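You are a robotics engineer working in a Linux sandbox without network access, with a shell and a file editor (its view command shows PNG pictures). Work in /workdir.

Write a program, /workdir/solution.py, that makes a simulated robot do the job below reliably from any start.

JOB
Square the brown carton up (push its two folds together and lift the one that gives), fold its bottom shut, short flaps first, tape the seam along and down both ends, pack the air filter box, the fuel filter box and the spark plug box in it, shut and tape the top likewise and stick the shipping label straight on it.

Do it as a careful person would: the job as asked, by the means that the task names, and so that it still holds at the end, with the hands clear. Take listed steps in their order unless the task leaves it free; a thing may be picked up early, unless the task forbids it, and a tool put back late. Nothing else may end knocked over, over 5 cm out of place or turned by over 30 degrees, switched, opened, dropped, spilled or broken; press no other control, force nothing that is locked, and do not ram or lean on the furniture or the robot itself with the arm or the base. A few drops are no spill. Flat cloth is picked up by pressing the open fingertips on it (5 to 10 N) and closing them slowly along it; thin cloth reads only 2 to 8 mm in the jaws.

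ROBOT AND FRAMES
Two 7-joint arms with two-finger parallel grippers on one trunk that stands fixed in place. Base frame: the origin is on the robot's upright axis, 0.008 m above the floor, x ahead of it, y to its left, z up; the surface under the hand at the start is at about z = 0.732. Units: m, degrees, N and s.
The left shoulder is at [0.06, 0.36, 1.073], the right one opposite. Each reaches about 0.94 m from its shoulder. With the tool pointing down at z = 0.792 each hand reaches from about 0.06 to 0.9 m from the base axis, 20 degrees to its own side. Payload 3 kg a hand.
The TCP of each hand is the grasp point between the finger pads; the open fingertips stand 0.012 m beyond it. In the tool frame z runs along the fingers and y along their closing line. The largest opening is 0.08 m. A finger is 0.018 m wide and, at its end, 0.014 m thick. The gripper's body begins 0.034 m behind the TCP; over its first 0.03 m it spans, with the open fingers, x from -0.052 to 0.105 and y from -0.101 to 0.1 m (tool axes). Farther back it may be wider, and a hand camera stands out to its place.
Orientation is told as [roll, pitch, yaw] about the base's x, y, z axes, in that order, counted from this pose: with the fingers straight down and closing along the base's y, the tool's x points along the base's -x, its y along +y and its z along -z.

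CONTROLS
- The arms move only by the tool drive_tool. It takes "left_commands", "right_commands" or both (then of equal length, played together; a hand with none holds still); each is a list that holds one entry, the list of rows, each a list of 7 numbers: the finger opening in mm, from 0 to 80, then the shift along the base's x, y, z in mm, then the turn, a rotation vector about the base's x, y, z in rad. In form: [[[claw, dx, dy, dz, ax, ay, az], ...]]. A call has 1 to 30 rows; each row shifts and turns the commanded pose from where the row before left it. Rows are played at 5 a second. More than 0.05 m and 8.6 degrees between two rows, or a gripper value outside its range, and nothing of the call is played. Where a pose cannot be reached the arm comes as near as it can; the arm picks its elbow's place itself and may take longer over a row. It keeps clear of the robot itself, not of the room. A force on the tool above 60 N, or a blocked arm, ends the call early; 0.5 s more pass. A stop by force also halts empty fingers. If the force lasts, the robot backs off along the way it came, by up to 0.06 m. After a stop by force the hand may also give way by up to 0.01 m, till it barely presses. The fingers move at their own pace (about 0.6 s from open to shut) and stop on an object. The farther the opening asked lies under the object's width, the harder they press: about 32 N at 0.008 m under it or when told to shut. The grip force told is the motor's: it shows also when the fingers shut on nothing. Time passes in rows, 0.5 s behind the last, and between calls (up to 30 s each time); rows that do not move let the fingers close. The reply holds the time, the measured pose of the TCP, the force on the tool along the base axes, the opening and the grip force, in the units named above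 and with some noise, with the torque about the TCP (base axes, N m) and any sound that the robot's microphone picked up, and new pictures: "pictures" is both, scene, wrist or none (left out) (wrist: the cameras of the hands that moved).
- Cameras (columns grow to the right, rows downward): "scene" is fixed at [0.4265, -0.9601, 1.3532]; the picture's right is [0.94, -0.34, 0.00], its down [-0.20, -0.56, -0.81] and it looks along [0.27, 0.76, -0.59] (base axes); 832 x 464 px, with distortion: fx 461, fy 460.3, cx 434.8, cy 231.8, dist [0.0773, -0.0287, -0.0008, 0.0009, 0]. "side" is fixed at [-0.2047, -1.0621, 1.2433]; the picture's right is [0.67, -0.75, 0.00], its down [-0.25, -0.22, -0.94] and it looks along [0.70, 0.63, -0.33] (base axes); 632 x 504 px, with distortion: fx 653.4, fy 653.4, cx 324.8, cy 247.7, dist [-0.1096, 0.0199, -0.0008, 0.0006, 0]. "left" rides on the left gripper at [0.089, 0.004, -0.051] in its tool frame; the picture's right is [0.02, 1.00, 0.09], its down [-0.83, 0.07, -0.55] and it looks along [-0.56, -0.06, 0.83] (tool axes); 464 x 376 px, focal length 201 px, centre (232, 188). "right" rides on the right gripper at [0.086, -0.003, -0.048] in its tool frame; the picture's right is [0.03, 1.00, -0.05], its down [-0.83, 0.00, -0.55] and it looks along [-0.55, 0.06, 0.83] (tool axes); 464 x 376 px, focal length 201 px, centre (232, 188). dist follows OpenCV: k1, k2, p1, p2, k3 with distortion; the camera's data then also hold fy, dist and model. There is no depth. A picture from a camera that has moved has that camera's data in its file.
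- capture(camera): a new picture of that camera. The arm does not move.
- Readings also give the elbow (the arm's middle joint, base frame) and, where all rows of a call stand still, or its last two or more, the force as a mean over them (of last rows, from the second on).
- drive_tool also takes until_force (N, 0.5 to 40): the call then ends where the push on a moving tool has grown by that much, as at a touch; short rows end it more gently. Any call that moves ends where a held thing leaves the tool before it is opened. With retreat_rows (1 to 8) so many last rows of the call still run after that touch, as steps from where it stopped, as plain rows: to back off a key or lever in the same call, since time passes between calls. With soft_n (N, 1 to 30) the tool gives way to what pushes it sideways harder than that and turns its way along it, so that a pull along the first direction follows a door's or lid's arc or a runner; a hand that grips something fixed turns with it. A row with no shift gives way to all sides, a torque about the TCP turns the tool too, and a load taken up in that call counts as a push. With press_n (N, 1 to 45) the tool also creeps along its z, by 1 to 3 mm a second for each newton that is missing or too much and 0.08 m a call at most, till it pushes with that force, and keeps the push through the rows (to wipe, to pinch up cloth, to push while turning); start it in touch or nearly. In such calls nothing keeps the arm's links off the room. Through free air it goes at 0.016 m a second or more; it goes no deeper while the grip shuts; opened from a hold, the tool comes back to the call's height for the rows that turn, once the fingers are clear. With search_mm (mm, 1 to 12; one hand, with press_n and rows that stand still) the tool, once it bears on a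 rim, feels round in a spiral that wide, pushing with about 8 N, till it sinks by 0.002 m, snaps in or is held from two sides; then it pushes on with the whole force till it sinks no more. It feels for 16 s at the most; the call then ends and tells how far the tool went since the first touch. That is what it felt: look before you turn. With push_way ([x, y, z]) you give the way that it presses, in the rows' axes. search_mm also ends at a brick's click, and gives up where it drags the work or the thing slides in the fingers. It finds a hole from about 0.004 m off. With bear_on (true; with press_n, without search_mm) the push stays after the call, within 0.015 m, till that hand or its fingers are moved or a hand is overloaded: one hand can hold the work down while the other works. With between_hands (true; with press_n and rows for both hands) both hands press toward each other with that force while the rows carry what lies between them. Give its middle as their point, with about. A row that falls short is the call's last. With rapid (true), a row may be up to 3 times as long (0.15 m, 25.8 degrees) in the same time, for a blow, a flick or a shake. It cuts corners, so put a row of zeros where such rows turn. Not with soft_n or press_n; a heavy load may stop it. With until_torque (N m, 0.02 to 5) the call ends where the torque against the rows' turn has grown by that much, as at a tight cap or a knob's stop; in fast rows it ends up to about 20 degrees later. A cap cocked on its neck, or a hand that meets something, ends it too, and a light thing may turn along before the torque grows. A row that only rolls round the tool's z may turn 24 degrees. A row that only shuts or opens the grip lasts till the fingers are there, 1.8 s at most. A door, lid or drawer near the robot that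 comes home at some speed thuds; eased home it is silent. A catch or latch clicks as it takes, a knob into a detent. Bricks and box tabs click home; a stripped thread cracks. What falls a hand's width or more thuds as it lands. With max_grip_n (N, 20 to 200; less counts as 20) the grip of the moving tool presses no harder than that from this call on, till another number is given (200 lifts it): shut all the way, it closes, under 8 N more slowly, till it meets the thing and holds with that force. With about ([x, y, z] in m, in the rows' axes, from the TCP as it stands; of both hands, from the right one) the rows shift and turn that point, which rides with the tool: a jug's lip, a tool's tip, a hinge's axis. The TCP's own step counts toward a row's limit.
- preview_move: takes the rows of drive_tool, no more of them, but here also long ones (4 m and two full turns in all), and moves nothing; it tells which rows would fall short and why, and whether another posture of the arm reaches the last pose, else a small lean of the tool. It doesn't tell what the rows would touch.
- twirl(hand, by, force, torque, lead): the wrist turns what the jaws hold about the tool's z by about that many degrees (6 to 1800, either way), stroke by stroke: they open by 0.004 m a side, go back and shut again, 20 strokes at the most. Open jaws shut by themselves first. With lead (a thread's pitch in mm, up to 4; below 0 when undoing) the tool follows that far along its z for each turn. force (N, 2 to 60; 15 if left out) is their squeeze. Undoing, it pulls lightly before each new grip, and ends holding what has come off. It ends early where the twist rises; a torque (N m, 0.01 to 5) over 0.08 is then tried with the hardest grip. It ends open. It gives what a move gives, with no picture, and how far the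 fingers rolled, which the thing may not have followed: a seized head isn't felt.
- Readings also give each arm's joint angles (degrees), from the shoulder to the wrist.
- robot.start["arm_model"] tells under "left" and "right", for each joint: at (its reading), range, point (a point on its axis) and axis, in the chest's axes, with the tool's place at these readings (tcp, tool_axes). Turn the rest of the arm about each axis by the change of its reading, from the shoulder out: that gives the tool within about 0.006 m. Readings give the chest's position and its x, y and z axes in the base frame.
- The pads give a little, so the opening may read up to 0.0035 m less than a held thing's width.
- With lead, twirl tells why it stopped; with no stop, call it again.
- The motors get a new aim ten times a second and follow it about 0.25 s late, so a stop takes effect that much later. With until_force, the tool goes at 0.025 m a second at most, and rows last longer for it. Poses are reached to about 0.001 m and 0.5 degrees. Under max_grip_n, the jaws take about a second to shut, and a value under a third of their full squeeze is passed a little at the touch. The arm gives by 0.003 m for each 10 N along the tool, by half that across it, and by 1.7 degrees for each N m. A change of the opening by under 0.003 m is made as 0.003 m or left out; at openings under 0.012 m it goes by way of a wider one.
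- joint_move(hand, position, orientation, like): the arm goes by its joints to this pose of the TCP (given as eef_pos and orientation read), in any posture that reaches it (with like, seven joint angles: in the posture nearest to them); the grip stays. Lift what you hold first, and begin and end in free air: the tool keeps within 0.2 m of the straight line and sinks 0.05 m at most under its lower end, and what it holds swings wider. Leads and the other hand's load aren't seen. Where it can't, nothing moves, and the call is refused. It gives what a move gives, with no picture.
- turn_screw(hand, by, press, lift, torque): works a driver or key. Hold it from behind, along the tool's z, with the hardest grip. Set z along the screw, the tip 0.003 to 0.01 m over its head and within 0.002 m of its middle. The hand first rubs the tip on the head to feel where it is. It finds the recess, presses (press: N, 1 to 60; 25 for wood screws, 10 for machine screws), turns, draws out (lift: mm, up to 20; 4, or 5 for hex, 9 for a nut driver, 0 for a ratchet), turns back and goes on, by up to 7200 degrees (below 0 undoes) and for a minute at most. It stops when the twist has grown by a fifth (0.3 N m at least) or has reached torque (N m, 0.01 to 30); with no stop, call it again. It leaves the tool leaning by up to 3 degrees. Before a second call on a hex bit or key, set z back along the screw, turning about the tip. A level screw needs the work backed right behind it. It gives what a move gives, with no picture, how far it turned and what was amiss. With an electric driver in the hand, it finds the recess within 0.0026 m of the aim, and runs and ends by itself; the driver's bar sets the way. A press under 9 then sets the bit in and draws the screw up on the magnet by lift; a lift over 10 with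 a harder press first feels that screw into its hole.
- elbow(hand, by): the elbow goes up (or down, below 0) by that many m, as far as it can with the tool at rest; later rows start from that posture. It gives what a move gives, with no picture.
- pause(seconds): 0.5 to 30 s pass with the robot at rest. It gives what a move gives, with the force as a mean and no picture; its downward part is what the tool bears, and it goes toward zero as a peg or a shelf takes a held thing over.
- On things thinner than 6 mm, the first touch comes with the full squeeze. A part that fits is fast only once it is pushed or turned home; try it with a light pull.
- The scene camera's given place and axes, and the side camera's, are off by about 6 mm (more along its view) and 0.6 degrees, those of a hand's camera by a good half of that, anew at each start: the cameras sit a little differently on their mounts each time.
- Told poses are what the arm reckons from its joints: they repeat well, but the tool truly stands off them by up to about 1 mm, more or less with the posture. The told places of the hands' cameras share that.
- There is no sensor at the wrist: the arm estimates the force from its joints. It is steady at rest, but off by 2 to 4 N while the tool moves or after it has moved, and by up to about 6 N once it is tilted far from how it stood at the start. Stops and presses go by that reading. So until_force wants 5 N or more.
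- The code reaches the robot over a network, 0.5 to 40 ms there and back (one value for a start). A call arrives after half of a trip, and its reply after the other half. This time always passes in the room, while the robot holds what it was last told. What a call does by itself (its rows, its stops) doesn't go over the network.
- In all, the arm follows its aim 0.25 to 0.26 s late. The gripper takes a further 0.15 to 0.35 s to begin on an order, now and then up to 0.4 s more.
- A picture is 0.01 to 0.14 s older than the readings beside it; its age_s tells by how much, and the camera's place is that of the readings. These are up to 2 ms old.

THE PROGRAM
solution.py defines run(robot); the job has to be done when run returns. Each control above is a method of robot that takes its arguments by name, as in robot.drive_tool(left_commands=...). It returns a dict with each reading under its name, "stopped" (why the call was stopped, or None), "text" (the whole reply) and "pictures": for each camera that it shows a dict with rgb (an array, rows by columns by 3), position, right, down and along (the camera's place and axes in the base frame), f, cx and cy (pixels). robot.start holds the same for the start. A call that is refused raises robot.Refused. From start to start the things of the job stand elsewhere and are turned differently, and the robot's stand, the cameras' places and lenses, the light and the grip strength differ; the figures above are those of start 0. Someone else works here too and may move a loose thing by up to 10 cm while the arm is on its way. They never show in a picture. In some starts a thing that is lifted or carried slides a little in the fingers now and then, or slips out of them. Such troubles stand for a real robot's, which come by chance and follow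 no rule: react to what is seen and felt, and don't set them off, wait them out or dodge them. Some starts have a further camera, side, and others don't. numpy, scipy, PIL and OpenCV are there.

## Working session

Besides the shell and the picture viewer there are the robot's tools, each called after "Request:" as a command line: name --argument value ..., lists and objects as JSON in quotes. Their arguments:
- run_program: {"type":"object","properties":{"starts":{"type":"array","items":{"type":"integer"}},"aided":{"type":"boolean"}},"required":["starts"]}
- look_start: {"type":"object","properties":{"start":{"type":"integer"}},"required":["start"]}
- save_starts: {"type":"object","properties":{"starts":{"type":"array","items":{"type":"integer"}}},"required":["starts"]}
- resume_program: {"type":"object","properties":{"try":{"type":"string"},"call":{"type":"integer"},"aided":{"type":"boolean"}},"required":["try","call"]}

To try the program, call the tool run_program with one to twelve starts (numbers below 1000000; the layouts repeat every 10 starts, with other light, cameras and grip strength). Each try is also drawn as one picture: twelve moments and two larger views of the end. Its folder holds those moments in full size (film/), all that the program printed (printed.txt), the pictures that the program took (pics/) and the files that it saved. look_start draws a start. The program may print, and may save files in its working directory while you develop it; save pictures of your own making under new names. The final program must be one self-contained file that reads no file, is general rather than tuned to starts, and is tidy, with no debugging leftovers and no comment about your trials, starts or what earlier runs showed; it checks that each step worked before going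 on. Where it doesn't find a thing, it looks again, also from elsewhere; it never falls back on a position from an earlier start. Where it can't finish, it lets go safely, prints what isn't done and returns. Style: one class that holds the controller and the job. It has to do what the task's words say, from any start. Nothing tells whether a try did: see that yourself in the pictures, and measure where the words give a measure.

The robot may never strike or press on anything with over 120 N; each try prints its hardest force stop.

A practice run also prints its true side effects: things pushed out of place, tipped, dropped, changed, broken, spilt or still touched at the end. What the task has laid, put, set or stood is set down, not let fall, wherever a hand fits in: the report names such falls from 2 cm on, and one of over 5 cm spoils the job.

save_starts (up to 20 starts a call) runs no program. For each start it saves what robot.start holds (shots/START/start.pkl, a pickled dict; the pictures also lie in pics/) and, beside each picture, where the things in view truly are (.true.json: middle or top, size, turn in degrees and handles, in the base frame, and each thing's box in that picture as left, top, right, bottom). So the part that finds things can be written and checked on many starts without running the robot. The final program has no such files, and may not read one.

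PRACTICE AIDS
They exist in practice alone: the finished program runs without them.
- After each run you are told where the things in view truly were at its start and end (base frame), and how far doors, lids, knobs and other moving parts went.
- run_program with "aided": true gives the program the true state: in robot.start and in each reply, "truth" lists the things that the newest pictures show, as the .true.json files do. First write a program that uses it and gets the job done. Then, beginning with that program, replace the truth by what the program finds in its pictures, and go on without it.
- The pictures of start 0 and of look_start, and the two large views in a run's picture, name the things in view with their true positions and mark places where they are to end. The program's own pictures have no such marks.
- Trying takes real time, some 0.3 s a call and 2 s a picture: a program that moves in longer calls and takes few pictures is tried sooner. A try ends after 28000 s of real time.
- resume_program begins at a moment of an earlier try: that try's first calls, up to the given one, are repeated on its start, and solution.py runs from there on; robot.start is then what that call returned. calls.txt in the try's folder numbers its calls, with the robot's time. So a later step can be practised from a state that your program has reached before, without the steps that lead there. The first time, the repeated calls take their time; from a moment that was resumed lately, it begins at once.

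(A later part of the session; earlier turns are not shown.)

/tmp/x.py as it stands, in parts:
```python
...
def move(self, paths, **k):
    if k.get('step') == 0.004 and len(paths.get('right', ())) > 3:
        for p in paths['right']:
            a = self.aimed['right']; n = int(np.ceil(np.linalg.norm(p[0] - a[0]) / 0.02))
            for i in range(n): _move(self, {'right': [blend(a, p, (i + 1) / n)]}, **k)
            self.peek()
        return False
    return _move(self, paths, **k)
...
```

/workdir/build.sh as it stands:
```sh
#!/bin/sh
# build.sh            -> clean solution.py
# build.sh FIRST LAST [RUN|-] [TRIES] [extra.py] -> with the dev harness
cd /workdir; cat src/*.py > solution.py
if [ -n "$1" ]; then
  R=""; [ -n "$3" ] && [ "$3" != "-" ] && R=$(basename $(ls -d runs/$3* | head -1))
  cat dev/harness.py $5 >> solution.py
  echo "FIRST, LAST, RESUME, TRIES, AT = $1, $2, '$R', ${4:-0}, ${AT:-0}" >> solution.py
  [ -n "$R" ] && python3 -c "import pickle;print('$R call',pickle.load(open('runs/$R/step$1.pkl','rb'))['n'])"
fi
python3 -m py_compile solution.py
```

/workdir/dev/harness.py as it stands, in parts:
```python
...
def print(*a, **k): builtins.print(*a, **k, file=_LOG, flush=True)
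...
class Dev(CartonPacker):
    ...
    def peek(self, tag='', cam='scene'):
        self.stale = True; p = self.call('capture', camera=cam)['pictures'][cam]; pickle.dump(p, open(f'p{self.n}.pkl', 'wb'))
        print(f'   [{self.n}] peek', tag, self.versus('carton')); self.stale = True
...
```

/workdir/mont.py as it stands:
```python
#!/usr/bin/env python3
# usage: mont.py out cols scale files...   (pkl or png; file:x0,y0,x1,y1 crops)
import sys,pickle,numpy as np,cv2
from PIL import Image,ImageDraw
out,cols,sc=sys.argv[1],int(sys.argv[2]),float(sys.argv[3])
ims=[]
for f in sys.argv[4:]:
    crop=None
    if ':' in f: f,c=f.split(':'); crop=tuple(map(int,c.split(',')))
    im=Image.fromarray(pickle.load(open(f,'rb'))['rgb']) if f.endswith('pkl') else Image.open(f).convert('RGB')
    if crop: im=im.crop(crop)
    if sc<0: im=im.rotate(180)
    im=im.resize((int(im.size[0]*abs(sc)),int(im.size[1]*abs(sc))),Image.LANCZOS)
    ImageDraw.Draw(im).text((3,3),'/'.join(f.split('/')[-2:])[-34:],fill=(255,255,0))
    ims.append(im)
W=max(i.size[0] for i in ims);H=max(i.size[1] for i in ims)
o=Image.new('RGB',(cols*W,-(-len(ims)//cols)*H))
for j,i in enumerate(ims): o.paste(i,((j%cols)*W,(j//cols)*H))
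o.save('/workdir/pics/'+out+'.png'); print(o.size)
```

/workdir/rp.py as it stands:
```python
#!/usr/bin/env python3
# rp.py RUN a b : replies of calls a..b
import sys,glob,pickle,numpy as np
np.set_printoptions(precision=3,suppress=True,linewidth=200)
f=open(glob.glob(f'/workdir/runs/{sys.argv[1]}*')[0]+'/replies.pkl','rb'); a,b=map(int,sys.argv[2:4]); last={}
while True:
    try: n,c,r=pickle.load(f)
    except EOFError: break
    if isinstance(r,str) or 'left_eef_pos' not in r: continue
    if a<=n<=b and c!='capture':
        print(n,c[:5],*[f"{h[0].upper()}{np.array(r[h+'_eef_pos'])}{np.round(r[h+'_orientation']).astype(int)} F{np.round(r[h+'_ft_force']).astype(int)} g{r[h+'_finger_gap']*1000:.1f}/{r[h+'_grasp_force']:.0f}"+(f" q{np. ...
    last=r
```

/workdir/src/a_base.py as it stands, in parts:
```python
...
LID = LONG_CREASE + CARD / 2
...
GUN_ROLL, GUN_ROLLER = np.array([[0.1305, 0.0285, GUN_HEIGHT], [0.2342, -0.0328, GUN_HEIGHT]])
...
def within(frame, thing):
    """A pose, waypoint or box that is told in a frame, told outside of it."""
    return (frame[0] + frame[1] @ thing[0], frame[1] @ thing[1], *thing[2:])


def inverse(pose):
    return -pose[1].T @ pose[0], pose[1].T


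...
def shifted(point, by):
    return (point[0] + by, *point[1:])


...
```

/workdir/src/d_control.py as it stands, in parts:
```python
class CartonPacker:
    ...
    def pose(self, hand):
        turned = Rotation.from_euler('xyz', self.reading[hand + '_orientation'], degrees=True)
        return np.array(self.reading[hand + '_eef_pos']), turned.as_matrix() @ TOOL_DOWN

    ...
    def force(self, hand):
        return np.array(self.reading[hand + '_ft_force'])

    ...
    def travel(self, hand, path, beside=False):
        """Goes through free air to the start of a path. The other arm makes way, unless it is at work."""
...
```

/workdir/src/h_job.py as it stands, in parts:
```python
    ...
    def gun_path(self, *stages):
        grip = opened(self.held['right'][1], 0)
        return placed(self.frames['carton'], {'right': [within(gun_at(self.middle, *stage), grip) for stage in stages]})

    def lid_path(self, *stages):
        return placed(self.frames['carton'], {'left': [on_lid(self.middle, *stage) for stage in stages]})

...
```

View /workdir/pics/a.png

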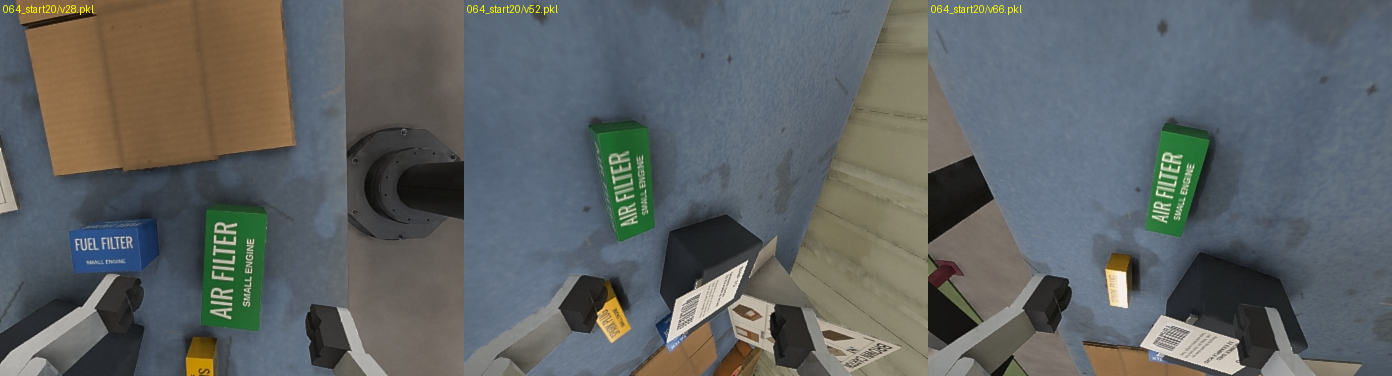

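```bash
cd /workdir && cp solution.py /tmp/clean1.py && cat > solution.py <<'E'
import numpy as np
def run(robot):
    out = open('log.txt', 'w')
    def show(r, tag=''): print(tag, f"{r['left_finger_gap'] * 1000:.1f}/{r['left_grasp_force']:.1f} t{r['t']:.1f}", r['left_eef_pos'], r['left_orientation'], [l[:200] for l in r['text'].splitlines() if not l.startswith(('t:', 'left_', 'right_', 'chest'))], file=out, flush=True)
    def ask(w, hold=1, d=(0, 0, 0), **k): return robot.drive_tool(left_commands=[[[float(w), *d, 0, 0, 0]] * (1 + hold)], **k)
    def look():
        r = robot.capture(camera='left'); print([(t['centre'], t['size'], t['tilt']) for t in r['truth'] if t['name'][:3] == 'air'], file=out, flush=True)
    ask(73, 0, (-5.5, 1.8, 0)); ask(73, 1, (0, 0, 15))
    show(robot.joint_move(hand='left', position=[0.628, -0.12, 0.795], orientation=[0, 0, 72])); show(ask(60, 1, (0, 0, -15))); look()
    show(robot.twirl(hand='left', by=-8, force=3, lead=-1), 'twirl'); look()
    show(robot.pause(seconds=1))
    show(robot.twirl(hand='left', by=8, force=3), 'twirl'); look()
    raise SystemExit('test only')
E
```

```text
(no output)
```

Request:
resume_program --try "064_start20" --call 30 --aided true

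```text
start 20: the program crashed; ended at 84 s after 10 calls; force stops 0; side effects: air filter box broken; picture: runs/072_start20/film.png
truly, at the start (base frame, m): brown carton middle [0.66, -0.335, 0.734], turned -97.0 degrees; air filter box middle [0.63, -0.12, 0.751], turned -107.0 degrees; brown carton inside top [0.615, -0.33, 0.81], turned -97.0 degrees; fuel filter box middle [0.738, -0.162, 0.751], turned 170.0 degrees; spark plug box middle [0.693, 0.0, 0.745], turned 77.0 degrees; shipping label middle [0.796, -0.023, 0.807], turned -119.0 degrees; brown carton back bottom flap middle [0.553, -0.473, 0.743], turned to 0.0 degrees (shut 90.0, open 0.0); brown carton right bottom flap middle [0.552, -0.508, 0.736], turned to -0.0 degrees (shut 90.0, open 0.0); brown carton front bottom flap middle [0.571, -0.324, 0.734], turned to 0.0 degrees (shut 90.0, open 0.0); brown carton back wall middle [0.641, -0.484, 0.743], turned to 178.0 degrees (shut 90.0, open 0.0); brown carton left bottom flap middle [0.58, -0.29, 0.74], turned to 0.0 degrees (shut 90.0, open 0.0); brown carton right wall middle [0.636, -0.519, 0.736], turned to 2.0 degrees (shut 90.0, open 0.0); label feeder middle [0.819, -0.035, 0.769], turned -119.0 degrees; brown carton left wall middle [0.664, -0.301, 0.74], turned to 2.0 degrees (shut 90.0, open 0.0); brown carton back top flap middle [0.729, -0.495, 0.743], turned to 0.0 degrees (shut 90.0, open 0.0); brown carton right top flap middle [0.72, -0.53, 0.736], turned to -0.0 degrees (shut 90.0, open 0.0)
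truly, at the end (base frame, m): brown carton middle [0.66, -0.335, 0.734], turned -97.0 degrees; air filter box middle [0.631, -0.12, 0.751], turned -169.0 degrees; brown carton inside top [0.615, -0.33, 0.81], turned -97.0 degrees; fuel filter box middle [0.738, -0.162, 0.751], turned 170.0 degrees; spark plug box middle [0.693, 0.0, 0.745], turned 77.0 degrees; shipping label middle [0.796, -0.023, 0.807], turned -119.0 degrees; brown carton left bottom flap middle [0.58, -0.29, 0.74], turned to 0.0 degrees (shut 90.0, open 0.0); brown carton left wall middle [0.664, -0.301, 0.74], turned to 2.0 degrees (shut 90.0, open 0.0); label feeder middle [0.819, -0.035, 0.769], turned -119.0 degrees; brown carton front bottom flap middle [0.571, -0.324, 0.734], turned to 0.0 degrees (shut 90.0, open 0.0); brown carton left top flap middle [0.748, -0.311, 0.74], turned to 0.0 degrees (shut 90.0, open 0.0); brown carton front top flap middle [0.748, -0.347, 0.734], turned to 0.0 degrees (shut 90.0, open 0.0); brown carton back bottom flap middle [0.553, -0.473, 0.743], turned to 0.0 degrees (shut 90.0, open 0.0); brown carton back wall middle [0.641, -0.484, 0.743], turned to 178.0 degrees (shut 90.0, open 0.0); brown carton right bottom flap middle [0.552, -0.508, 0.736], turned to -0.0 degrees (shut 90.0, open 0.0); brown carton right wall middle [0.636, -0.519, 0.736], turned to 2.0 degrees (shut 90.0, open 0.0)
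truly, parts that move: brown carton back bottom flap turns from 90 (shut) to 0 (open) degrees: 0 at the start, 0 to 0 on the way, 0 at the end; brown carton right bottom flap turns from 90 (shut) to 0 (open) degrees: -0 at the start, -0 to -0 on the way, -0 at the end; brown carton front bottom flap turns from 90 (shut) to 0 (open) degrees: 0 at the start, 0 to 0 on the way, 0 at the end; brown carton back wall turns from 90 (shut) to 0 (open) degrees: 178 at the start, 178 to 178 on the way, 178 at the end; brown carton left bottom flap turns from 90 (shut) to 0 (open) degrees: 0 at the start, 0 to 0 on the way, 0 at the end; brown carton right wall turns from 90 (shut) to 0 (open) degrees: 2 at the start, 2 to 2 on the way, 2 at the end; brown carton left wall turns from 90 (shut) to 0 (open) degrees: 2 at the start, 2 to 2 on the way, 2 at the end; brown carton back top flap turns from 90 (shut) to 0 (open) degrees: 0 at the start, 0 to 0 on the way, 0 at the end
test only
```

```bash
cd /workdir && cat runs/072*/log.txt
```

```text
 73.8/0.1 t63.3 [0.6282, -0.1197, 0.7947] [0.0, 0.0, 72.3] []
 59.8/0.2 t64.3 [0.6277, -0.12, 0.7649] [0.0, 0.0, 71.8] ["left joints allow a turn about the tool's z of: [340.0, -20.0]"]
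[([0.63, -0.12, 0.751], [0.103, 0.051, 0.037], 0)]
twirl 56.1/0.0 t76.4 [0.6273, -0.1201, 0.7656] [0.1, -0.2, 18.6] ['heard: crack', 'fingers rolled: -8.0', 'strokes: 1']
[([0.631, -0.119, 0.751], [0.103, 0.051, 0.037], 0)]
 56.1/0.1 t77.9 [0.6273, -0.1201, 0.7656] [0.1, -0.2, 18.6] []
twirl 38.4/0.1 t84.1 [0.6272, -0.1202, 0.7656] [0.0, -0.2, 10.6] ['fingers rolled: 8.0', 'strokes: 1']
[([0.631, -0.12, 0.751], [0.103, 0.051, 0.037], 0)]
```

```bash
cd /workdir && cat > solution.py <<'E'
import numpy as np
def run(robot):
    out = open('log.txt', 'w')
    def show(r, tag=''): print(tag, f"{r['left_finger_gap'] * 1000:.1f}/{r['left_grasp_force']:.1f} t{r['t']:.1f}", *[l[:200] for l in r['text'].splitlines() if 'heard' in l], file=out, flush=True, end=' | '); return r['left_finger_gap'] * 1000
    def ask(w, hold=1, d=(0, 0, 0), **k): return robot.drive_tool(left_commands=[[[float(w), *d, 0, 0, 0]] + [[float(w)] + [0] * 6] * hold], max_grip_n=20)
    ask(73, 0, (-5.5, 1.8, 0)); ask(73, 1, (0, 0, 45))
    for p, yaw, w0 in (([0.63, -0.12, 0.766], 73, 51.5), ([0.693, 0.0, 0.755], 77, 26.2)):
        robot.joint_move(hand='left', position=[p[0], p[1], p[2] + 0.09], orientation=[0 if yaw == 73 else -20, 0, yaw]); ask(w0 + 16, 1, (0, 0, -45)); ask(w0 + 16, 1, (0, 0, -45))
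        w = w0
        for up in (3, 5, 7, 9, 12, 16, 22, 27):
            ask(w + up); g = show(ask(0, 0), f'\n{w:.1f}+{up}'); show(ask(w0 + 16)); w = (w0 + g) / 2
        ask(80, 1, (0, 0, 45)); ask(80, 1, (0, 0, 45))
    raise SystemExit('test only')
E
```

```text
(no output)
```

Request:
resume_program --try "064_start20" --call 30

```text
start 20: the program crashed; ended at 146 s after 60 calls; force stops 1, the hardest at 60 N; side effects: air filter box broken; spark plug box broken; picture: runs/073_start20/film.png
truly, at the start (base frame, m): brown carton middle [0.66, -0.335, 0.734], turned -97.0 degrees; air filter box middle [0.63, -0.12, 0.751], turned -107.0 degrees; brown carton inside top [0.615, -0.33, 0.81], turned -97.0 degrees; fuel filter box middle [0.738, -0.162, 0.751], turned 170.0 degrees; spark plug box middle [0.693, 0.0, 0.745], turned 77.0 degrees; shipping label middle [0.796, -0.023, 0.807], turned -119.0 degrees; brown carton back bottom flap middle [0.553, -0.473, 0.743], turned to 0.0 degrees (shut 90.0, open 0.0); brown carton right bottom flap middle [0.552, -0.508, 0.736], turned to -0.0 degrees (shut 90.0, open 0.0); brown carton front bottom flap middle [0.571, -0.324, 0.734], turned to 0.0 degrees (shut 90.0, open 0.0); brown carton back wall middle [0.641, -0.484, 0.743], turned to 178.0 degrees (shut 90.0, open 0.0); brown carton left bottom flap middle [0.58, -0.29, 0.74], turned to 0.0 degrees (shut 90.0, open 0.0); brown carton right wall middle [0.636, -0.519, 0.736], turned to 2.0 degrees (shut 90.0, open 0.0); label feeder middle [0.819, -0.035, 0.769], turned -119.0 degrees; brown carton left wall middle [0.664, -0.301, 0.74], turned to 2.0 degrees (shut 90.0, open 0.0); brown carton back top flap middle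 [0.729, -0.495, 0.743], turned to 0.0 degrees (shut 90.0, open 0.0); brown carton right top flap middle [0.72, -0.53, 0.736], turned to -0.0 degrees (shut 90.0, open 0.0)
truly, at the end (base frame, m): brown carton middle [0.66, -0.335, 0.734], turned -97.0 degrees; air filter box middle [0.629, -0.12, 0.751], turned -107.0 degrees; brown carton inside top [0.615, -0.33, 0.81], turned -97.0 degrees; fuel filter box middle [0.738, -0.162, 0.751], turned 170.0 degrees; spark plug box middle [0.697, -0.001, 0.745], turned 77.0 degrees; shipping label middle [0.797, -0.023, 0.807], turned -118.0 degrees; label feeder middle [0.82, -0.036, 0.769], turned -118.0 degrees; brown carton left bottom flap middle [0.58, -0.29, 0.74], turned to 0.0 degrees (shut 90.0, open 0.0); brown carton front bottom flap middle [0.571, -0.324, 0.734], turned to 0.0 degrees (shut 90.0, open 0.0); brown carton left wall middle [0.664, -0.301, 0.74], turned to 2.0 degrees (shut 90.0, open 0.0); brown carton left top flap middle [0.748, -0.311, 0.74], turned to 0.0 degrees (shut 90.0, open 0.0); brown carton front top flap middle [0.748, -0.347, 0.734], turned to 0.0 degrees (shut 90.0, open 0.0); brown carton back bottom flap middle [0.553, -0.473, 0.743], turned to 0.0 degrees (shut 90.0, open 0.0); brown carton back wall middle [0.641, -0.484, 0.743], turned to 178.0 degrees (shut 90.0, open 0.0); brown carton right bottom flap middle [0.552, -0.508, 0.736], turned to -0.0 degrees (shut 90.0, open 0.0); brown carton right wall middle [0.636, -0.519, 0.736], turned to 2.0 degrees (shut 90.0, open 0.0)
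truly, parts that move: brown carton back bottom flap turns from 90 (shut) to 0 (open) degrees: 0 at the start, 0 to 0 on the way, 0 at the end; brown carton right bottom flap turns from 90 (shut) to 0 (open) degrees: -0 at the start, -0 to -0 on the way, -0 at the end; brown carton front bottom flap turns from 90 (shut) to 0 (open) degrees: 0 at the start, 0 to 0 on the way, 0 at the end; brown carton back wall turns from 90 (shut) to 0 (open) degrees: 178 at the start, 178 to 178 on the way, 178 at the end; brown carton left bottom flap turns from 90 (shut) to 0 (open) degrees: 0 at the start, 0 to 0 on the way, 0 at the end; brown carton right wall turns from 90 (shut) to 0 (open) degrees: 2 at the start, 2 to 2 on the way, 2 at the end; brown carton left wall turns from 90 (shut) to 0 (open) degrees: 2 at the start, 2 to 2 on the way, 2 at the end; brown carton back top flap turns from 90 (shut) to 0 (open) degrees: 0 at the start, 0 to 0 on the way, 0 at the end
test only
```

```bash
cd /workdir && cat runs/073*/log.txt
```

```text
51.5+3 43.2/13.6 t69.3 heard: crack |  67.7/0.2 t71.0 | 
47.4+5 37.7/15.9 t73.7 |  67.3/0.1 t75.0 | 
44.6+7 33.7/17.1 t78.0 |  67.3/0.1 t79.3 | 
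42.6+9 30.3/16.5 t82.8 |  67.3/0.0 t84.1 | 
40.9+12 27.9/19.2 t88.1 |  67.7/0.0 t89.6 | 
39.7+16 26.2/17.6 t93.0 |  67.7/0.0 t94.4 | 
38.9+22 25.2/19.7 t97.8 |  68.0/0.0 t99.3 | 
38.4+27 24.1/19.8 t103.9 |  67.7/0.2 t105.8 | 
26.2+3 25.8/16.1 t114.1 |  42.5/0.3 t115.4 | 
26.0+5 23.5/18.8 t118.2 heard: crack |  41.8/0.0 t120.0 | 
24.9+7 22.4/17.3 t122.8 |  42.5/0.0 t124.1 | 
24.3+9 22.1/17.8 t126.7 |  42.2/0.1 t128.0 | 
24.1+12 21.8/18.7 t130.7 |  41.8/0.1 t132.0 | 
24.0+16 21.8/19.1 t134.4 |  42.8/0.0 t135.7 | 
24.0+22 21.8/19.7 t138.4 |  42.5/0.1 t139.7 | 
24.0+27 21.4/19.0 t142.7 |  42.2/0.0 t144.0 | 
```

```bash
cd /workdir; f() { ./rp.py $1 $2 $3 | sed 's/L\[[^R]*R\[/R[/; s/rip, /r/g' | cut -c1-130; echo; }; f 064_start23 414 434; f 064_start25 476 486; f 064_start25 285 300; ./rp.py 064_start23 205 232 q | sed 's/rip, /r/g' | cut -c1-150
```

```text
414 drive R[ 0.726 -0.534  0.776][ 0 -8  9] F[-1 -1  0] g22.0/66 
415 drive R[ 0.726 -0.534  0.801][ 0 -8  9] F[-1  0 -6] g22.0/66 
416 joint L[0.45 0.42 1.04][0 0 0] F[ 0  0 -1] g80.1/0 
417 drive R[ 0.874 -0.167  1.125][ -35   80 -141] F[-2  0 -5] g22.0/66 
418 joint R[ 0.875 -0.168  1.125][ -36   80 -142] F[-2  0 -4] g22.0/66 
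420 joint L[ 0.554 -0.058  0.991][  0 -22 -24] F[0 1 0] g80.1/0 
422 joint L[ 0.684 -0.103  1.08 ][  2 -43 -22] F[-2  0  3] g80.1/0 
424 joint L[ 0.602 -0.087  0.947][  0   0 -17] F[1 0 0] g80.1/0 
425 drive L[ 0.602 -0.087  0.913][  0   0 -16] F[0 0 2] g80.1/0 
426 drive L[ 0.603 -0.088  0.863][  0   0 -17] F[-5  0 19] g79.2/0 
427 drive R[ 0.871 -0.166  0.999][ -36   80 -143] F[-1  0 -3] g22.0/65 
428 drive R[ 0.843 -0.159  0.999][ -25   82 -131] F[ 5 -1 -4] g22.0/66  heard: rsnap, rip
429 drive R[ 0.833 -0.155  1.062][ -37   80 -144] F[-1  0 -4] g22.0/66  heard: snap, rrip
430 drive R[ 0.828 -0.153  1.061][ -39   80 -145] F[ 0 -1  5] g22.0/66  heard: rip
431 drive R[ 0.747 -0.129  1.061][ -39   80 -145] F[-1 -1  5] g22.0/66  heard: rrrip
432 drive L[0.659 0.105 0.914][  0   0 -16] F[ 0 -1  2] g80.1/0 
433 drive R[ 0.501 -0.056  1.014][ 84  38 -27] F[-1  0  4] g22.0/66  heard: rrrip
434 joint L[0.765 0.042 0.921][ 0 26 74] F[-1 -1  1] g80.1/0 

476 joint R[ 0.874 -0.079  1.119][ -37   80 -147] F[-3 -2 -2] g21.8/40 
477 drive L[0.607 0.019 0.907][  0   0 -20] F[-1 -1  0] g79.6/0 
478 drive L[0.608 0.018 0.857][  0  -1 -20] F[-7  3 23] g78.4/0 
479 drive R[ 0.87  -0.077  0.993][ -39   80 -148] F[-2 -2 -2] g21.8/40 
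480 drive R[ 0.843 -0.068  0.993][ -28   81 -138] F[ 5 -5 -4] g22.2/40  heard: rip
481 drive R[ 0.83  -0.064  1.056][ -39   80 -148] F[-1 -3 -4] g21.8/40  heard: snap, rsnap, rrip
482 drive R[ 0.826 -0.061  1.055][ -40   80 -150] F[-1 -2  8] g21.8/39 
483 drive R[ 0.748 -0.034  1.055][ -40   80 -150] F[-1 -1  5] g21.8/40  heard: rrrip
484 drive L[0.675 0.206 0.906][  0   0 -20] F[ 1  0 -2] g79.6/0 
485 drive R[0.506 0.054 1.007][ 84  38 -30] F[-2 -1  6] g21.8/40  heard: rrrip
486 joint L[0.777 0.138 0.913][ 0 26 70] F[ 0  0 -1] g79.6/0 

285 drive R[0.429 0.041 1.062][ 84  41 -22] F[-8  0 -3] g22.2/40  heard: rip
286 drive R[0.431 0.041 1.022][ 84  41 -22] F[-8 -1 -3] g22.2/40  heard: rrip
287 drive R[0.448 0.036 1.039][ 82  48 -24] F[-2 -3 -4] g22.2/40  heard: snap
288 drive R[0.448 0.036 1.063][ 77  59 -27] F[-2 -2 -2] g22.2/40 
289 drive L[0.731 0.226 0.992][ 0 26 77] F[0 0 0] g79.6/0 
290 drive R[0.448 0.036 1.178][ 77  59 -27] F[ 0 -1 -4] g22.2/39 
291 drive R[ 0.844 -0.432  1.039][ 19  -1 -30] F[-1  1 -5] g21.8/40 
292 drive R[ 0.85  -0.54   1.019][  0  -7 -28] F[ 0 -1 -3] g21.8/40 
293 drive R[ 0.859 -0.542  0.799][  0  -7 -28] F[-1  0 -5] g21.8/40 
294 drive R[ 0.862 -0.544  0.769][  0  -8 -28] F[-3  0  1] g21.8/40 
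295 drive R[ 0.86  -0.543  0.769][  0  -8 -28] F[1 2 0] g60.1/0 
296 drive R[ 0.857 -0.541  0.859][  0  -7 -28] F[ 0 -2  1] g80.0/0 
298 joint R[ 0.856 -0.541  0.858][  0  -7 -28] F[0 0 1] g80.0/0 
300 joint R[ 0.741 -0.056  1.004][-13 -15 174] F[ 0 -1  1] g80.0/0 

205 drive L[ 0.648 -0.279  1.029][ 11 -29 -69] F[-2 -1  1] g79.6/0 q[ 47  51   0  58   0  40 -19] R[ 0.875 -0.154  1.199][ -35   80 -135] F[-2  0 -3] 
206 joint L[0.632 0.005 1.069][  0 -20 -72] F[-2  0  1] g79.6/0 q[ 28  15   1 104  18  47 -53] 
208 joint L[ 0.546 -0.078  1.063][  0 -22 -18] F[-1  2  0] g79.6/0 q[ 44  10  -1 113 -16  38  37] 
210 joint L[ 0.679 -0.111  1.153][  1 -43 -16] F[-1 -1  0] g79.6/0 q[ 41  22  -3  90 -32  31  46] 
212 joint L[ 0.596 -0.103  1.027][  0   0 -11] F[ 0 -1  0] g79.6/0 q[38 31  3 81 -2 68 31] 
213 drive L[ 0.596 -0.102  0.987][  0   0 -11] F[0 0 0] g79.6/0 q[38 33  3 84 -2 63 31] 
214 drive L[ 0.597 -0.104  0.937][  0   0 -11] F[-6  3 23] g79.0/0 q[38 36  3 87 -2 57 31] 
215 drive R[ 0.874 -0.159  1.171][ -15   67 -115] F[-3  0 -3] g21.8/66 q[ -2  63  17  26  52  79 104] 
216 drive L[ 0.597 -0.102  0.984][  0   0 -11] F[-1  1 -1] g79.6/0 q[38 33  4 84 -2 63 31] R[ 0.875 -0.159  1.171][ -15   67 -115] F[-3  0 -3] g21.8/6
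217 drive R[ 0.866 -0.195  1.206][ -16   67 -115] F[-2  0 -5] g21.8/66 q[ -7  61  22  25  47  82 106] 
218 drive R[ 0.723 -0.534  0.867][  0 -25   8] F[ 0  1 -5] g21.8/66 q[-57  43  41 110 -42  17   1] 
219 drive R[ 0.724 -0.533  0.81 ][  0 -25   9] F[-2 -1 -4] g21.8/66 q[-52  49  34 108 -46  12   3] 
220 drive R[ 0.723 -0.534  0.79 ][  0 -25   9] F[-3 -1 -3] g21.8/66 q[-50  51  32 106 -47  10   4] stopped in row 8 (right hand): the force on the to
221 drive R[ 0.723 -0.534  0.79 ][  0 -25   9] F[-2 -1 -1] g59.8/0 q[-50  51  32 106 -47  10   4] 
222 drive R[ 0.713 -0.535  0.87 ][  0 -25   9] F[-3  0 -2] g79.9/0 q[-58  42  41 113 -41  16   0] 
224 drive L[ 0.597 -0.101  1.028][  0   0 -11] F[-1  0  0] g79.6/0 q[38 31  4 81 -2 68 31] 
225 joint L[ 0.651 -0.277  1.029][ 11 -29 -69] F[-1 -1  0] g79.6/0 q[ 46  51   2  58  -2  40 -19] 
227 joint R[ 0.743 -0.632  1.019][ -3 -24  66] F[-3  0 -1] g79.9/0 q[ -32   36    6   76   22   68 -101] 
229 joint R[ 0.725 -0.535  0.867][ 0 -8  9] F[-1 -2  0] g79.9/0 q[-14  35  -1 101   7  36 -30] 
231 drive R[ 0.728 -0.533  0.806][ 0 -8  9] F[-2 -1 -1] g59.8/0 q[-14  42  -1  99   7  31 -29] 
232 drive R[ 0.728 -0.534  0.777][ 0 -8  9] F[-1  0  1] g59.8/0 q[-14  46   0  98   7  29 -30] 
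```

```bash
cd /workdir && for s in 23 25; do awk '/^STEP 9 /,/^STEP 10/' runs/064_start$s/log.txt | tail -2 | cut -c1-200;  awk '/^STEP 17/,/^STEP 18/' runs/064_start$s/log.txt | cut -c1-200; done; f() { ./rp.py $1 $2 $3 | sed 's/L\[[^R]*R\[/R[/' | cut -c1-130; echo; };  f 064_start25 276 280; f 064_start23 245 250
```

```text
  [273] carton v[270, 273] [0.93] [  0.675  -0.116 -10.171] [87.6 88.2 90.  88.  90. ] true th 87.4 at [  0.5   0.5 125.7] yaw -0.1 tilt 0.0 flaps [90, 91, 90, 93]
STEP 10 turning the carton over (call 273, t 632, cpu 20)
STEP 17 taping the top (call 404, t 987, cpu 23)
  [409] gun v[407, 409] [0.98] [ 0.694 -0.54   9.283] [] true at [ 0.1  0.  28.5] yaw -0.3
  [411] gun v[411] [0.95] [ 0.696 -0.539  9.161] [] true at [-2.5 -0.7 28.5] yaw -0.2
  [421] carton v[419, 421] [0.88] [  0.678  -0.11  -16.48 ] [92.2 54.5 89.8 54.6 90. ] true th 87.5 at [ 0.2  0.3 51.7] yaw 0.1 tilt 0.1 flaps [53, 89, 53, 94]
  [423] grip v[423] [0.89, 0.9, 0.89] [ 2.5  0.  -0.7] 0.1
   [429] drive_tool F20  ['heard: snap, rip, rip']
   [441] drive_tool F14  ['heard: snap']
  [450] gun v[450] [0.97] [ 0.697 -0.539  8.851] [] true at [-2.2 -0.4 28.5] yaw 0.1
  [454] carton v[452, 454] [0.9] [  0.678  -0.109 -16.412] [92.7 90.7 90.  90.1 90. ] true th 87.5 at [ 1.   0.5 51.7] yaw 0.2 tilt 0.0 flaps [90, 91, 90, 94]
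STEP 18 peeling the label off (call 454, t 1090, cpu 24)
  [301] carton v[299, 301] [0.84] [  0.677  -0.015 -12.193] [87.6 90.7 90.  90.8 90. ] true th 87.4 at [  0.2  -0.6 126.4] yaw -0.4 tilt 0.1 flaps [90, 91, 90, 94]
STEP 10 turning the carton over (call 301, t 713, cpu 30)
STEP 17 taping the top (call 456, t 1108, cpu 35)
  [461] gun v[459, 461] [0.97] [  0.835  -0.53  -27.503] [] true at [-0.9  0.1 29.2] yaw -0.5
  [463] gun v[463] [0.96] [  0.836  -0.53  -28.054] [] true at [-1.7 -1.3 29.2] yaw 0.1
  [473] carton v[471, 473] [0.88] [  0.682  -0.009 -19.921] [92.4 53.9 90.8 53.9 90. ] true th 87.5 at [-0.6  0.2 52.3] yaw -0.2 tilt 0.0 flaps [53, 89, 53, 95]
  [475] grip v[475] [0.96, 0.96, 0.96] [2.2 0.  0.4] 0.2
   [481] drive_tool F24  ['heard: snap, rip, snap, rip, rip']
   [493] drive_tool F18  ['heard: snap']
  [503] gun v[503] [0.95] [  0.832  -0.528 -28.833] [] true at [-3.2 -0.5 29.2] yaw -0.2
  [507] carton v[505, 507] [0.92] [  0.683  -0.009 -19.609] [92.4 91.3 90.  92.  90. ] true th 87.5 at [ 0.2 -0.3 52.3] yaw -0.3 tilt 0.0 flaps [90, 91, 90, 95]
STEP 18 peeling the label off (call 507, t 1219, cpu 37)
276 drive R[ 0.831 -0.053  1.129][ -40   80 -143] F[-1 -2  0] g21.8/40  heard: rip, rip, rip
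277 drive R[ 0.827 -0.052  1.129][ -42   80 -144] F[ 2 -1 12] g21.8/40 
278 drive R[ 0.745 -0.033  1.129][ -41   80 -144] F[ 0 -2  8] g21.8/40  heard: rip, rip
279 drive L[0.643 0.195 0.98 ][  0   0 -13] F[1 0 0] g79.6/0 
280 drive R[0.495 0.025 1.081][ 84  38 -22] F[ 0 -4  5] g21.8/40  heard: rip, rip, rip, rip

245 drive R[ 0.871 -0.155  1.072][ -37   80 -137] F[-2  0 -4] g22.0/66 
246 drive R[ 0.843 -0.151  1.073][ -24   81 -126] F[ 6  0 -4] g22.0/67 
247 drive R[ 0.832 -0.148  1.136][ -37   80 -137] F[-1  0 -4] g22.0/66  heard: rip, rip
248 drive R[ 0.827 -0.147  1.135][ -38   80 -139] F[0 0 6] g22.0/66  heard: rip
249 drive R[ 0.743 -0.131  1.135][ -38   80 -139] F[ 0 -1  5] g22.0/66  heard: rip, rip, rip
250 drive L[0.633 0.095 0.987][  0   0 -11] F[1 0 0] g79.6/0 
```

```bash
cd /workdir && ./mont.py a 3 1 runs/064_start23/v273.pkl runs/064_start23/v454.pkl runs/064_start25/v507.pkl runs/064_start23/v211.pkl runs/064_start23/v423.pkl runs/064_start23/v452.pkl
```

```text
(1392, 752)
```

View /workdir/pics/a.png

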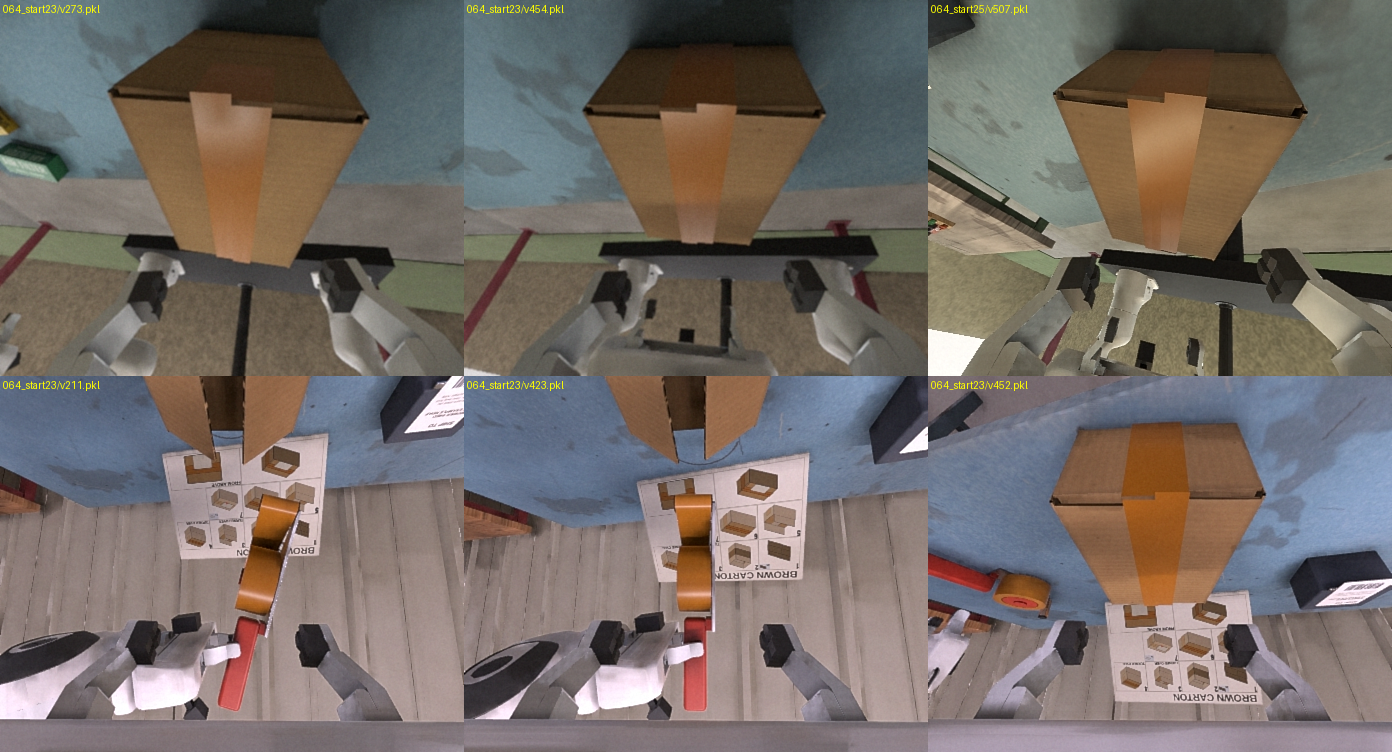

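```bash
cd /workdir && grep -H snap runs/0[3-6]*/log.txt | cut -c1-140 | tail -22; ./rp.py 064_start25 272 275 | cut -c1-140; cat > dev/t1.py <<'E'
def lay_tape(self):
    def go(*st, **k):
        self.heard = ''; self.move(self.gun_path(st), **k)
        lid = shifted(self.frames['carton'], (self.middle + LID) * Z); gun = within(inverse(lid), within(self.pose('right'), inverse(self.held['right'][1])))
        print(np.round(np.array(st[:2]) * 1000), ((gun[0] + gun[1] @ GUN_ROLLER) * 1000).round(1), (self.force('right') @ lid[1]).round(1), self.heard)
    self.travel('left', self.lid_path((-0.08, 0, 0.05))['left'])
    self.move(self.lid_path((-0.08, 0, -0.0127)), step=0.008, hold=1)
    self.move(self.gun_path((0.152, 0.04, 96), (0.147, -0.05, 96)))
    for x in (0.135, 0.13, 0.127, 0.124, 0.121, 0.118, 0.116): go(x, -0.05, 96, step=0.004, hold=1)
    for z in np.arange(-0.047, -0.002, 0.003): go(0.116, z, 96)
    self.peek()
    raise SystemExit
Dev.lay_tape = lay_tape
E
AT=427 ./build.sh 17 17 064_start23 1 dev/t1.py
```

```text
runs/037_start16/log.txt:   TEXT ['heard: rip, snap']
runs/055_start16/log.txt:   [250] drive_tool F14  ['heard: snap']
runs/056_start16/log.txt:   [253] drive_tool F15  ['heard: snap']
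runs/059_start16/log.txt:   [457] drive_tool F15  ['heard: snap']
runs/059_start16/log.txt:   [509] drive_tool F14  ['heard: snap']
runs/061_start16/log.txt:   [457] drive_tool F14  ['heard: snap']
runs/062_start16/log.txt:   [470] drive_tool F14  ['heard: snap, rip']
runs/062_start16/log.txt:   [473] drive_tool F5  ['heard: snap']
runs/063_start16/log.txt:   [458] drive_tool F16  ['heard: snap, rip, snap']
runs/064_start23/log.txt:   [259] drive_tool F17  ['heard: snap']
runs/064_start23/log.txt:   [429] drive_tool F20  ['heard: snap, rip, rip']
runs/064_start23/log.txt:   [441] drive_tool F14  ['heard: snap']
runs/064_start25/log.txt:   [287] drive_tool F19  ['heard: snap']
runs/064_start25/log.txt:   [481] drive_tool F24  ['heard: snap, rip, snap, rip, rip']
runs/064_start25/log.txt:   [493] drive_tool F18  ['heard: snap']
272 drive L[0.598 0.001 0.979][  0   0 -13] F[2 2 0] g79.6/0 R[ 0.874 -0.065  1.191][ -37   80 -141] F[-4  0 -2] g21.8/40 
273 drive L[ 0.598 -0.     0.931][  0   0 -13] F[-5  2 24] g78.4/0 
274 drive R[ 0.872 -0.062  1.065][ -40   80 -142] F[-2 -2 -3] g21.8/40 
275 drive R[ 0.844 -0.056  1.065][ -30   81 -132] F[ 4 -3 -2] g21.8/40 
064_start23 call 404
```

Request:
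resume_program --try "064_start23" --call 427 --aided true

```text
start 23: the program ran to its end; ended at 1038 s after 23 calls; force stops 0; side effects: spares carton back top is still touched; spares carton front top is still touched; tape gun is still touched; picture: runs/074_start23/film.png
truly, at the start (base frame, m): brown carton middle [0.74, 0.001, 0.749], turned -104.0 degrees; air filter box middle [0.659, 0.205, 0.767], turned -112.0 degrees; brown carton inside top [0.696, 0.012, 0.825], turned -104.0 degrees; fuel filter box middle [0.793, 0.19, 0.767], turned 109.0 degrees; spark plug box middle [0.747, 0.299, 0.761], turned 175.0 degrees; shipping label middle [0.91, 0.198, 0.822], turned -93.0 degrees; brown carton back bottom flap middle [0.618, -0.124, 0.758], turned to 0.0 degrees (shut 90.0, open 0.0); brown carton right bottom flap middle [0.613, -0.159, 0.751], turned to -0.0 degrees (shut 90.0, open 0.0); brown carton front bottom flap middle [0.653, 0.022, 0.749], turned to 0.0 degrees (shut 90.0, open 0.0); brown carton back wall middle [0.704, -0.145, 0.758], turned to 178.0 degrees (shut 90.0, open 0.0); brown carton left bottom flap middle [0.665, 0.055, 0.755], turned to 0.0 degrees (shut 90.0, open 0.0); brown carton right wall middle [0.696, -0.179, 0.751], turned to 2.0 degrees (shut 90.0, open 0.0); brown carton left wall middle [0.748, 0.035, 0.755], turned to 2.0 degrees (shut 90.0, open 0.0); brown carton back top flap middle [0.79, -0.166, 0.758], turned to 0.0 degrees (shut 90.0, open 0.0); brown carton right top flap middle [0.778, -0.199, 0.751], turned to -0.0 degrees (shut 90.0, open 0.0); brown carton front top flap middle [0.826, -0.02, 0.749], turned to 0.0 degrees (shut 90.0, open 0.0)
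truly, at the end (base frame, m): brown carton middle [0.658, -0.184, 0.799], turned 164.0 degrees; air filter box middle [0.677, -0.109, 0.771], turned 75.0 degrees; brown carton inside top [0.679, -0.11, 0.755], turned 164.0 degrees; fuel filter box middle [0.677, -0.108, 0.811], turned -106.0 degrees; spark plug box middle [0.628, -0.095, 0.768], turned -104.0 degrees; shipping label middle [0.91, 0.198, 0.822], turned -93.0 degrees; brown carton right top flap middle [0.606, -0.088, 0.845], turned to 91.9 degrees (shut 90.0, open 0.0); brown carton right wall middle [0.569, -0.079, 0.799], turned to 87.5 degrees (shut 90.0, open 0.0); brown carton back top flap middle [0.684, -0.072, 0.85], turned to 90.4 degrees (shut 90.0, open 0.0); red tape gun middle [0.855, -0.162, 0.981], turned 160.0 degrees; brown carton front top flap middle [0.669, -0.148, 0.85], turned to 90.3 degrees (shut 90.0, open 0.0); brown carton right bottom flap middle [0.606, -0.088, 0.752], turned to 89.7 degrees (shut 90.0, open 0.0); brown carton back wall middle [0.694, -0.035, 0.799], turned to 92.5 degrees (shut 90.0, open 0.0); brown carton back bottom flap middle [0.684, -0.072, 0.749], turned to 90.0 degrees (shut 90.0, open 0.0); brown carton front bottom flap middle [0.669, -0.148, 0.749], turned to 90.0 degrees (shut 90.0, open 0.0); brown carton left top flap middle [0.747, -0.131, 0.846], turned to 90.5 degrees (shut 90.0, open 0.0)
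truly, parts that move: brown carton back bottom flap turns from 90 (shut) to 0 (open) degrees: 0 at the start, -86.6 to 90.3 on the way, 90 at the end; brown carton right bottom flap turns from 90 (shut) to 0 (open) degrees: -0 at the start, -0 to 149.8 on the way, 89.7 at the end; brown carton front bottom flap turns from 90 (shut) to 0 (open) degrees: 0 at the start, -88.8 to 90.4 on the way, 90 at the end; brown carton back wall turns from 90 (shut) to 0 (open) degrees: 178 at the start, 45 to 178 on the way, 92.5 at the end; brown carton left bottom flap turns from 90 (shut) to 0 (open) degrees: 0 at the start, 0 to 151.4 on the way, 89.8 at the end; brown carton right wall turns from 90 (shut) to 0 (open) degrees: 2 at the start, 2 to 135 on the way, 87.5 at the end; brown carton left wall turns from 90 (shut) to 0 (open) degrees: 2 at the start, 2 to 135 on the way, 87.5 at the end; brown carton back top flap turns from 90 (shut) to 0 (open) degrees: 0 at the start, -86.1 to 90.4 on the way, 90.4 at the end
```

```bash
cd /workdir && cat runs/074*/log.txt | cut -c1-200
```

```text
STEP 17 taping the top (call 404, t 987, cpu 1)
  [409] gun v[407, 409] [0.98] [ 0.694 -0.54   9.283] [] true at [ 0.1  0.  28.5] yaw -0.3
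  [411] gun v[411] [0.95] [ 0.696 -0.539  9.161] [] true at [-2.5 -0.7 28.5] yaw -0.2
  [421] carton v[419, 421] [0.88] [  0.678  -0.11  -16.48 ] [92.2 54.5 89.8 54.6 90. ] true th 87.5 at [ 0.2  0.3 51.7] yaw 0.1 tilt 0.1 flaps [53, 89, 53, 94]
  [423] grip v[423] [0.89, 0.9, 0.89] [ 2.5  0.  -0.7] 0.1
[135. -50.] [134.9  -0.4 -50.9] [-1.4 -1.3 -3.9] 
[130. -50.] [130.   -0.5 -50.9] [-1.2 -0.5 -4.5] 
[127. -50.] [127.   -1.  -51.8] [-1.5 -0.9 -3.4] 
[124. -50.] [124.6  -0.8 -51.4] [-1.5 -0.5 -3. ] 
[121. -50.] [124.6  -0.9 -52.3] [ 0.6 -0.5 -2.9] 
[118. -50.] [124.7  -0.7 -51.7] [ 2.7 -0.7 -3.7] heard: rip
[116. -50.] [124.5  -0.7 -52.1] [ 4.2 -0.2 -3.1] 
[116. -47.] [124.4  -1.  -50.6] [ 3.9 -0.8 -4.3] 
[116. -44.] [124.5  -1.1 -47.5] [ 3.4 -1.5 -5.6] 
[116. -41.] [124.3  -1.5 -43.8] [ 3.  -0.7 -5.1] 
[116. -38.] [124.6  -1.9 -40.9] [ 3.7 -0.9 -5.2] 
[116. -35.] [124.5  -1.2 -38.2] [ 3.9 -1.  -5.7] heard: rip
[116. -32.] [124.5  -1.2 -35.1] [ 3.4 -0.8 -5.2] 
[116. -29.] [124.5  -1.7 -32.3] [ 3.6 -1.2 -5.4] 
[116. -26.] [124.6  -1.2 -29.5] [ 3.  -1.4 -5. ] 
[116. -23.] [124.6  -1.4 -26.7] [ 3.9 -1.1 -5.6] 
[116. -20.] [124.2  -1.3 -23.1] [ 4.1 -0.1 -5.5] 
[116. -17.] [124.3  -1.2 -20.5] [ 4.1  0.1 -5.7] 
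[116. -14.] [124.2  -1.6 -17. ] [ 4.3 -0.4 -5. ] heard: rip
[116. -11.] [124.3  -1.3 -13.8] [ 3.5  0.1 -5.3] 
[116.  -8.] [124.3  -1.3 -11.1] [ 3.2 -0.2 -6.2] 
[116.  -5.] [124.1  -0.9  -8.3] [ 3.4 -0.1 -5.9] 
   [450] peek  true th 87.5 at [-1.9 -0.4 51.7] yaw 0.5 tilt 0.0 flaps [90, 90, 90, 92]
```

```bash
cd /workdir && python3 - <<'E'
s=open('dev/t1.py').read()
a=s.index('    for x in (0.135'); b=s.index('    self.peek()')
s=s[:a]+'''    go(0.1164, -0.05, 96, step=0.004, hold=1)
    for z in (-0.05, -0.045, -0.04, -0.035, -0.02, -0.022, -0.024, -0.027, -0.03, -0.035, -0.04, -0.05, -0.06, -0.055, -0.05, -0.04, -0.02): go(0.1145, z, 96, step=0.005)
    for x in (0.122, 0.126, 0.13, 0.135, 0.145): go(x, -0.02, 96, step=0.005)
'''+s[b:]
open('dev/t1.py','w').write(s)
E
AT=427 ./build.sh 17 17 064_start23 1 dev/t1.py
```

```text
064_start23 call 404
```

Request:
resume_program --try "064_start23" --call 427

```text
start 23: the program ran to its end; ended at 1040 s after 24 calls; force stops 0; side effects: spares carton back top is still touched; spares carton front top is still touched; tape gun is still touched; picture: runs/075_start23/film.png
truly, at the start (base frame, m): brown carton middle [0.74, 0.001, 0.749], turned -104.0 degrees; air filter box middle [0.659, 0.205, 0.767], turned -112.0 degrees; brown carton inside top [0.696, 0.012, 0.825], turned -104.0 degrees; fuel filter box middle [0.793, 0.19, 0.767], turned 109.0 degrees; spark plug box middle [0.747, 0.299, 0.761], turned 175.0 degrees; shipping label middle [0.91, 0.198, 0.822], turned -93.0 degrees; brown carton back bottom flap middle [0.618, -0.124, 0.758], turned to 0.0 degrees (shut 90.0, open 0.0); brown carton right bottom flap middle [0.613, -0.159, 0.751], turned to -0.0 degrees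 (shut 90.0, open 0.0); brown carton front bottom flap middle [0.653, 0.022, 0.749], turned to 0.0 degrees (shut 90.0, open 0.0); brown carton back wall middle [0.704, -0.145, 0.758], turned to 178.0 degrees (shut 90.0, open 0.0); brown carton left bottom flap middle [0.665, 0.055, 0.755], turned to 0.0 degrees (shut 90.0, open 0.0); brown carton right wall middle [0.696, -0.179, 0.751], turned to 2.0 degrees (shut 90.0, open 0.0); brown carton left wall middle [0.748, 0.035, 0.755], turned to 2.0 degrees (shut 90.0, open 0.0); brown carton back top flap middle [0.79, -0.166, 0.758], turned to 0.0 degrees (shut 90.0, open 0.0); brown carton right top flap middle [0.778, -0.199, 0.751], turned to -0.0 degrees (shut 90.0, open 0.0); brown carton front top flap middle [0.826, -0.02, 0.749], turned to 0.0 degrees (shut 90.0, open 0.0)
truly, at the end (base frame, m): brown carton middle [0.658, -0.184, 0.799], turned 164.0 degrees; fuel filter box middle [0.677, -0.108, 0.811], turned -106.0 degrees; shipping label middle [0.91, 0.198, 0.822], turned -93.0 degrees; brown carton right top flap middle [0.606, -0.088, 0.845], turned to 91.9 degrees (shut 90.0, open 0.0); brown carton right wall middle [0.569, -0.079, 0.799], turned to 87.5 degrees (shut 90.0, open 0.0); brown carton back top flap middle [0.684, -0.072, 0.85], turned to 90.4 degrees (shut 90.0, open 0.0); red tape gun middle [0.879, -0.168, 0.966], turned 162.0 degrees; brown carton front top flap middle [0.669, -0.148, 0.85], turned to 90.3 degrees (shut 90.0, open 0.0); brown carton back wall middle [0.694, -0.035, 0.799], turned to 92.5 degrees (shut 90.0, open 0.0); brown carton back bottom flap middle [0.684, -0.072, 0.749], turned to 90.0 degrees (shut 90.0, open 0.0); brown carton left top flap middle [0.747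, -0.131, 0.846], turned to 90.5 degrees (shut 90.0, open 0.0); brown carton left wall middle [0.784, -0.14, 0.799], turned to 87.5 degrees (shut 90.0, open 0.0); leaflet middle [1.104, -0.173, 0.88], turned -93.0 degrees; label feeder middle [0.936, 0.196, 0.784], turned -93.0 degrees
truly, parts that move: brown carton back bottom flap turns from 90 (shut) to 0 (open) degrees: 0 at the start, 0 to 90.1 on the way, 90 at the end; brown carton right bottom flap turns from 90 (shut) to 0 (open) degrees: -0 at the start, -0 to -0 on the way, -0 at the end; brown carton front bottom flap turns from 90 (shut) to 0 (open) degrees: 0 at the start, 0 to 0 on the way, 0 at the end; brown carton back wall turns from 90 (shut) to 0 (open) degrees: 178 at the start, 92.5 to 178 on the way, 92.5 at the end; brown carton left bottom flap turns from 90 (shut) to 0 (open) degrees: 0 at the start, 0 to 0 on the way, 0 at the end; brown carton right wall turns from 90 (shut) to 0 (open) degrees: 2 at the start, 2 to 87.5 on the way, 87.5 at the end; brown carton left wall turns from 90 (shut) to 0 (open) degrees: 2 at the start, 2 to 87.5 on the way, 87.5 at the end; brown carton back top flap turns from 90 (shut) to 0 (open) degrees: 0 at the start, 0 to 90.4 on the way, 90.4 at the end
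```

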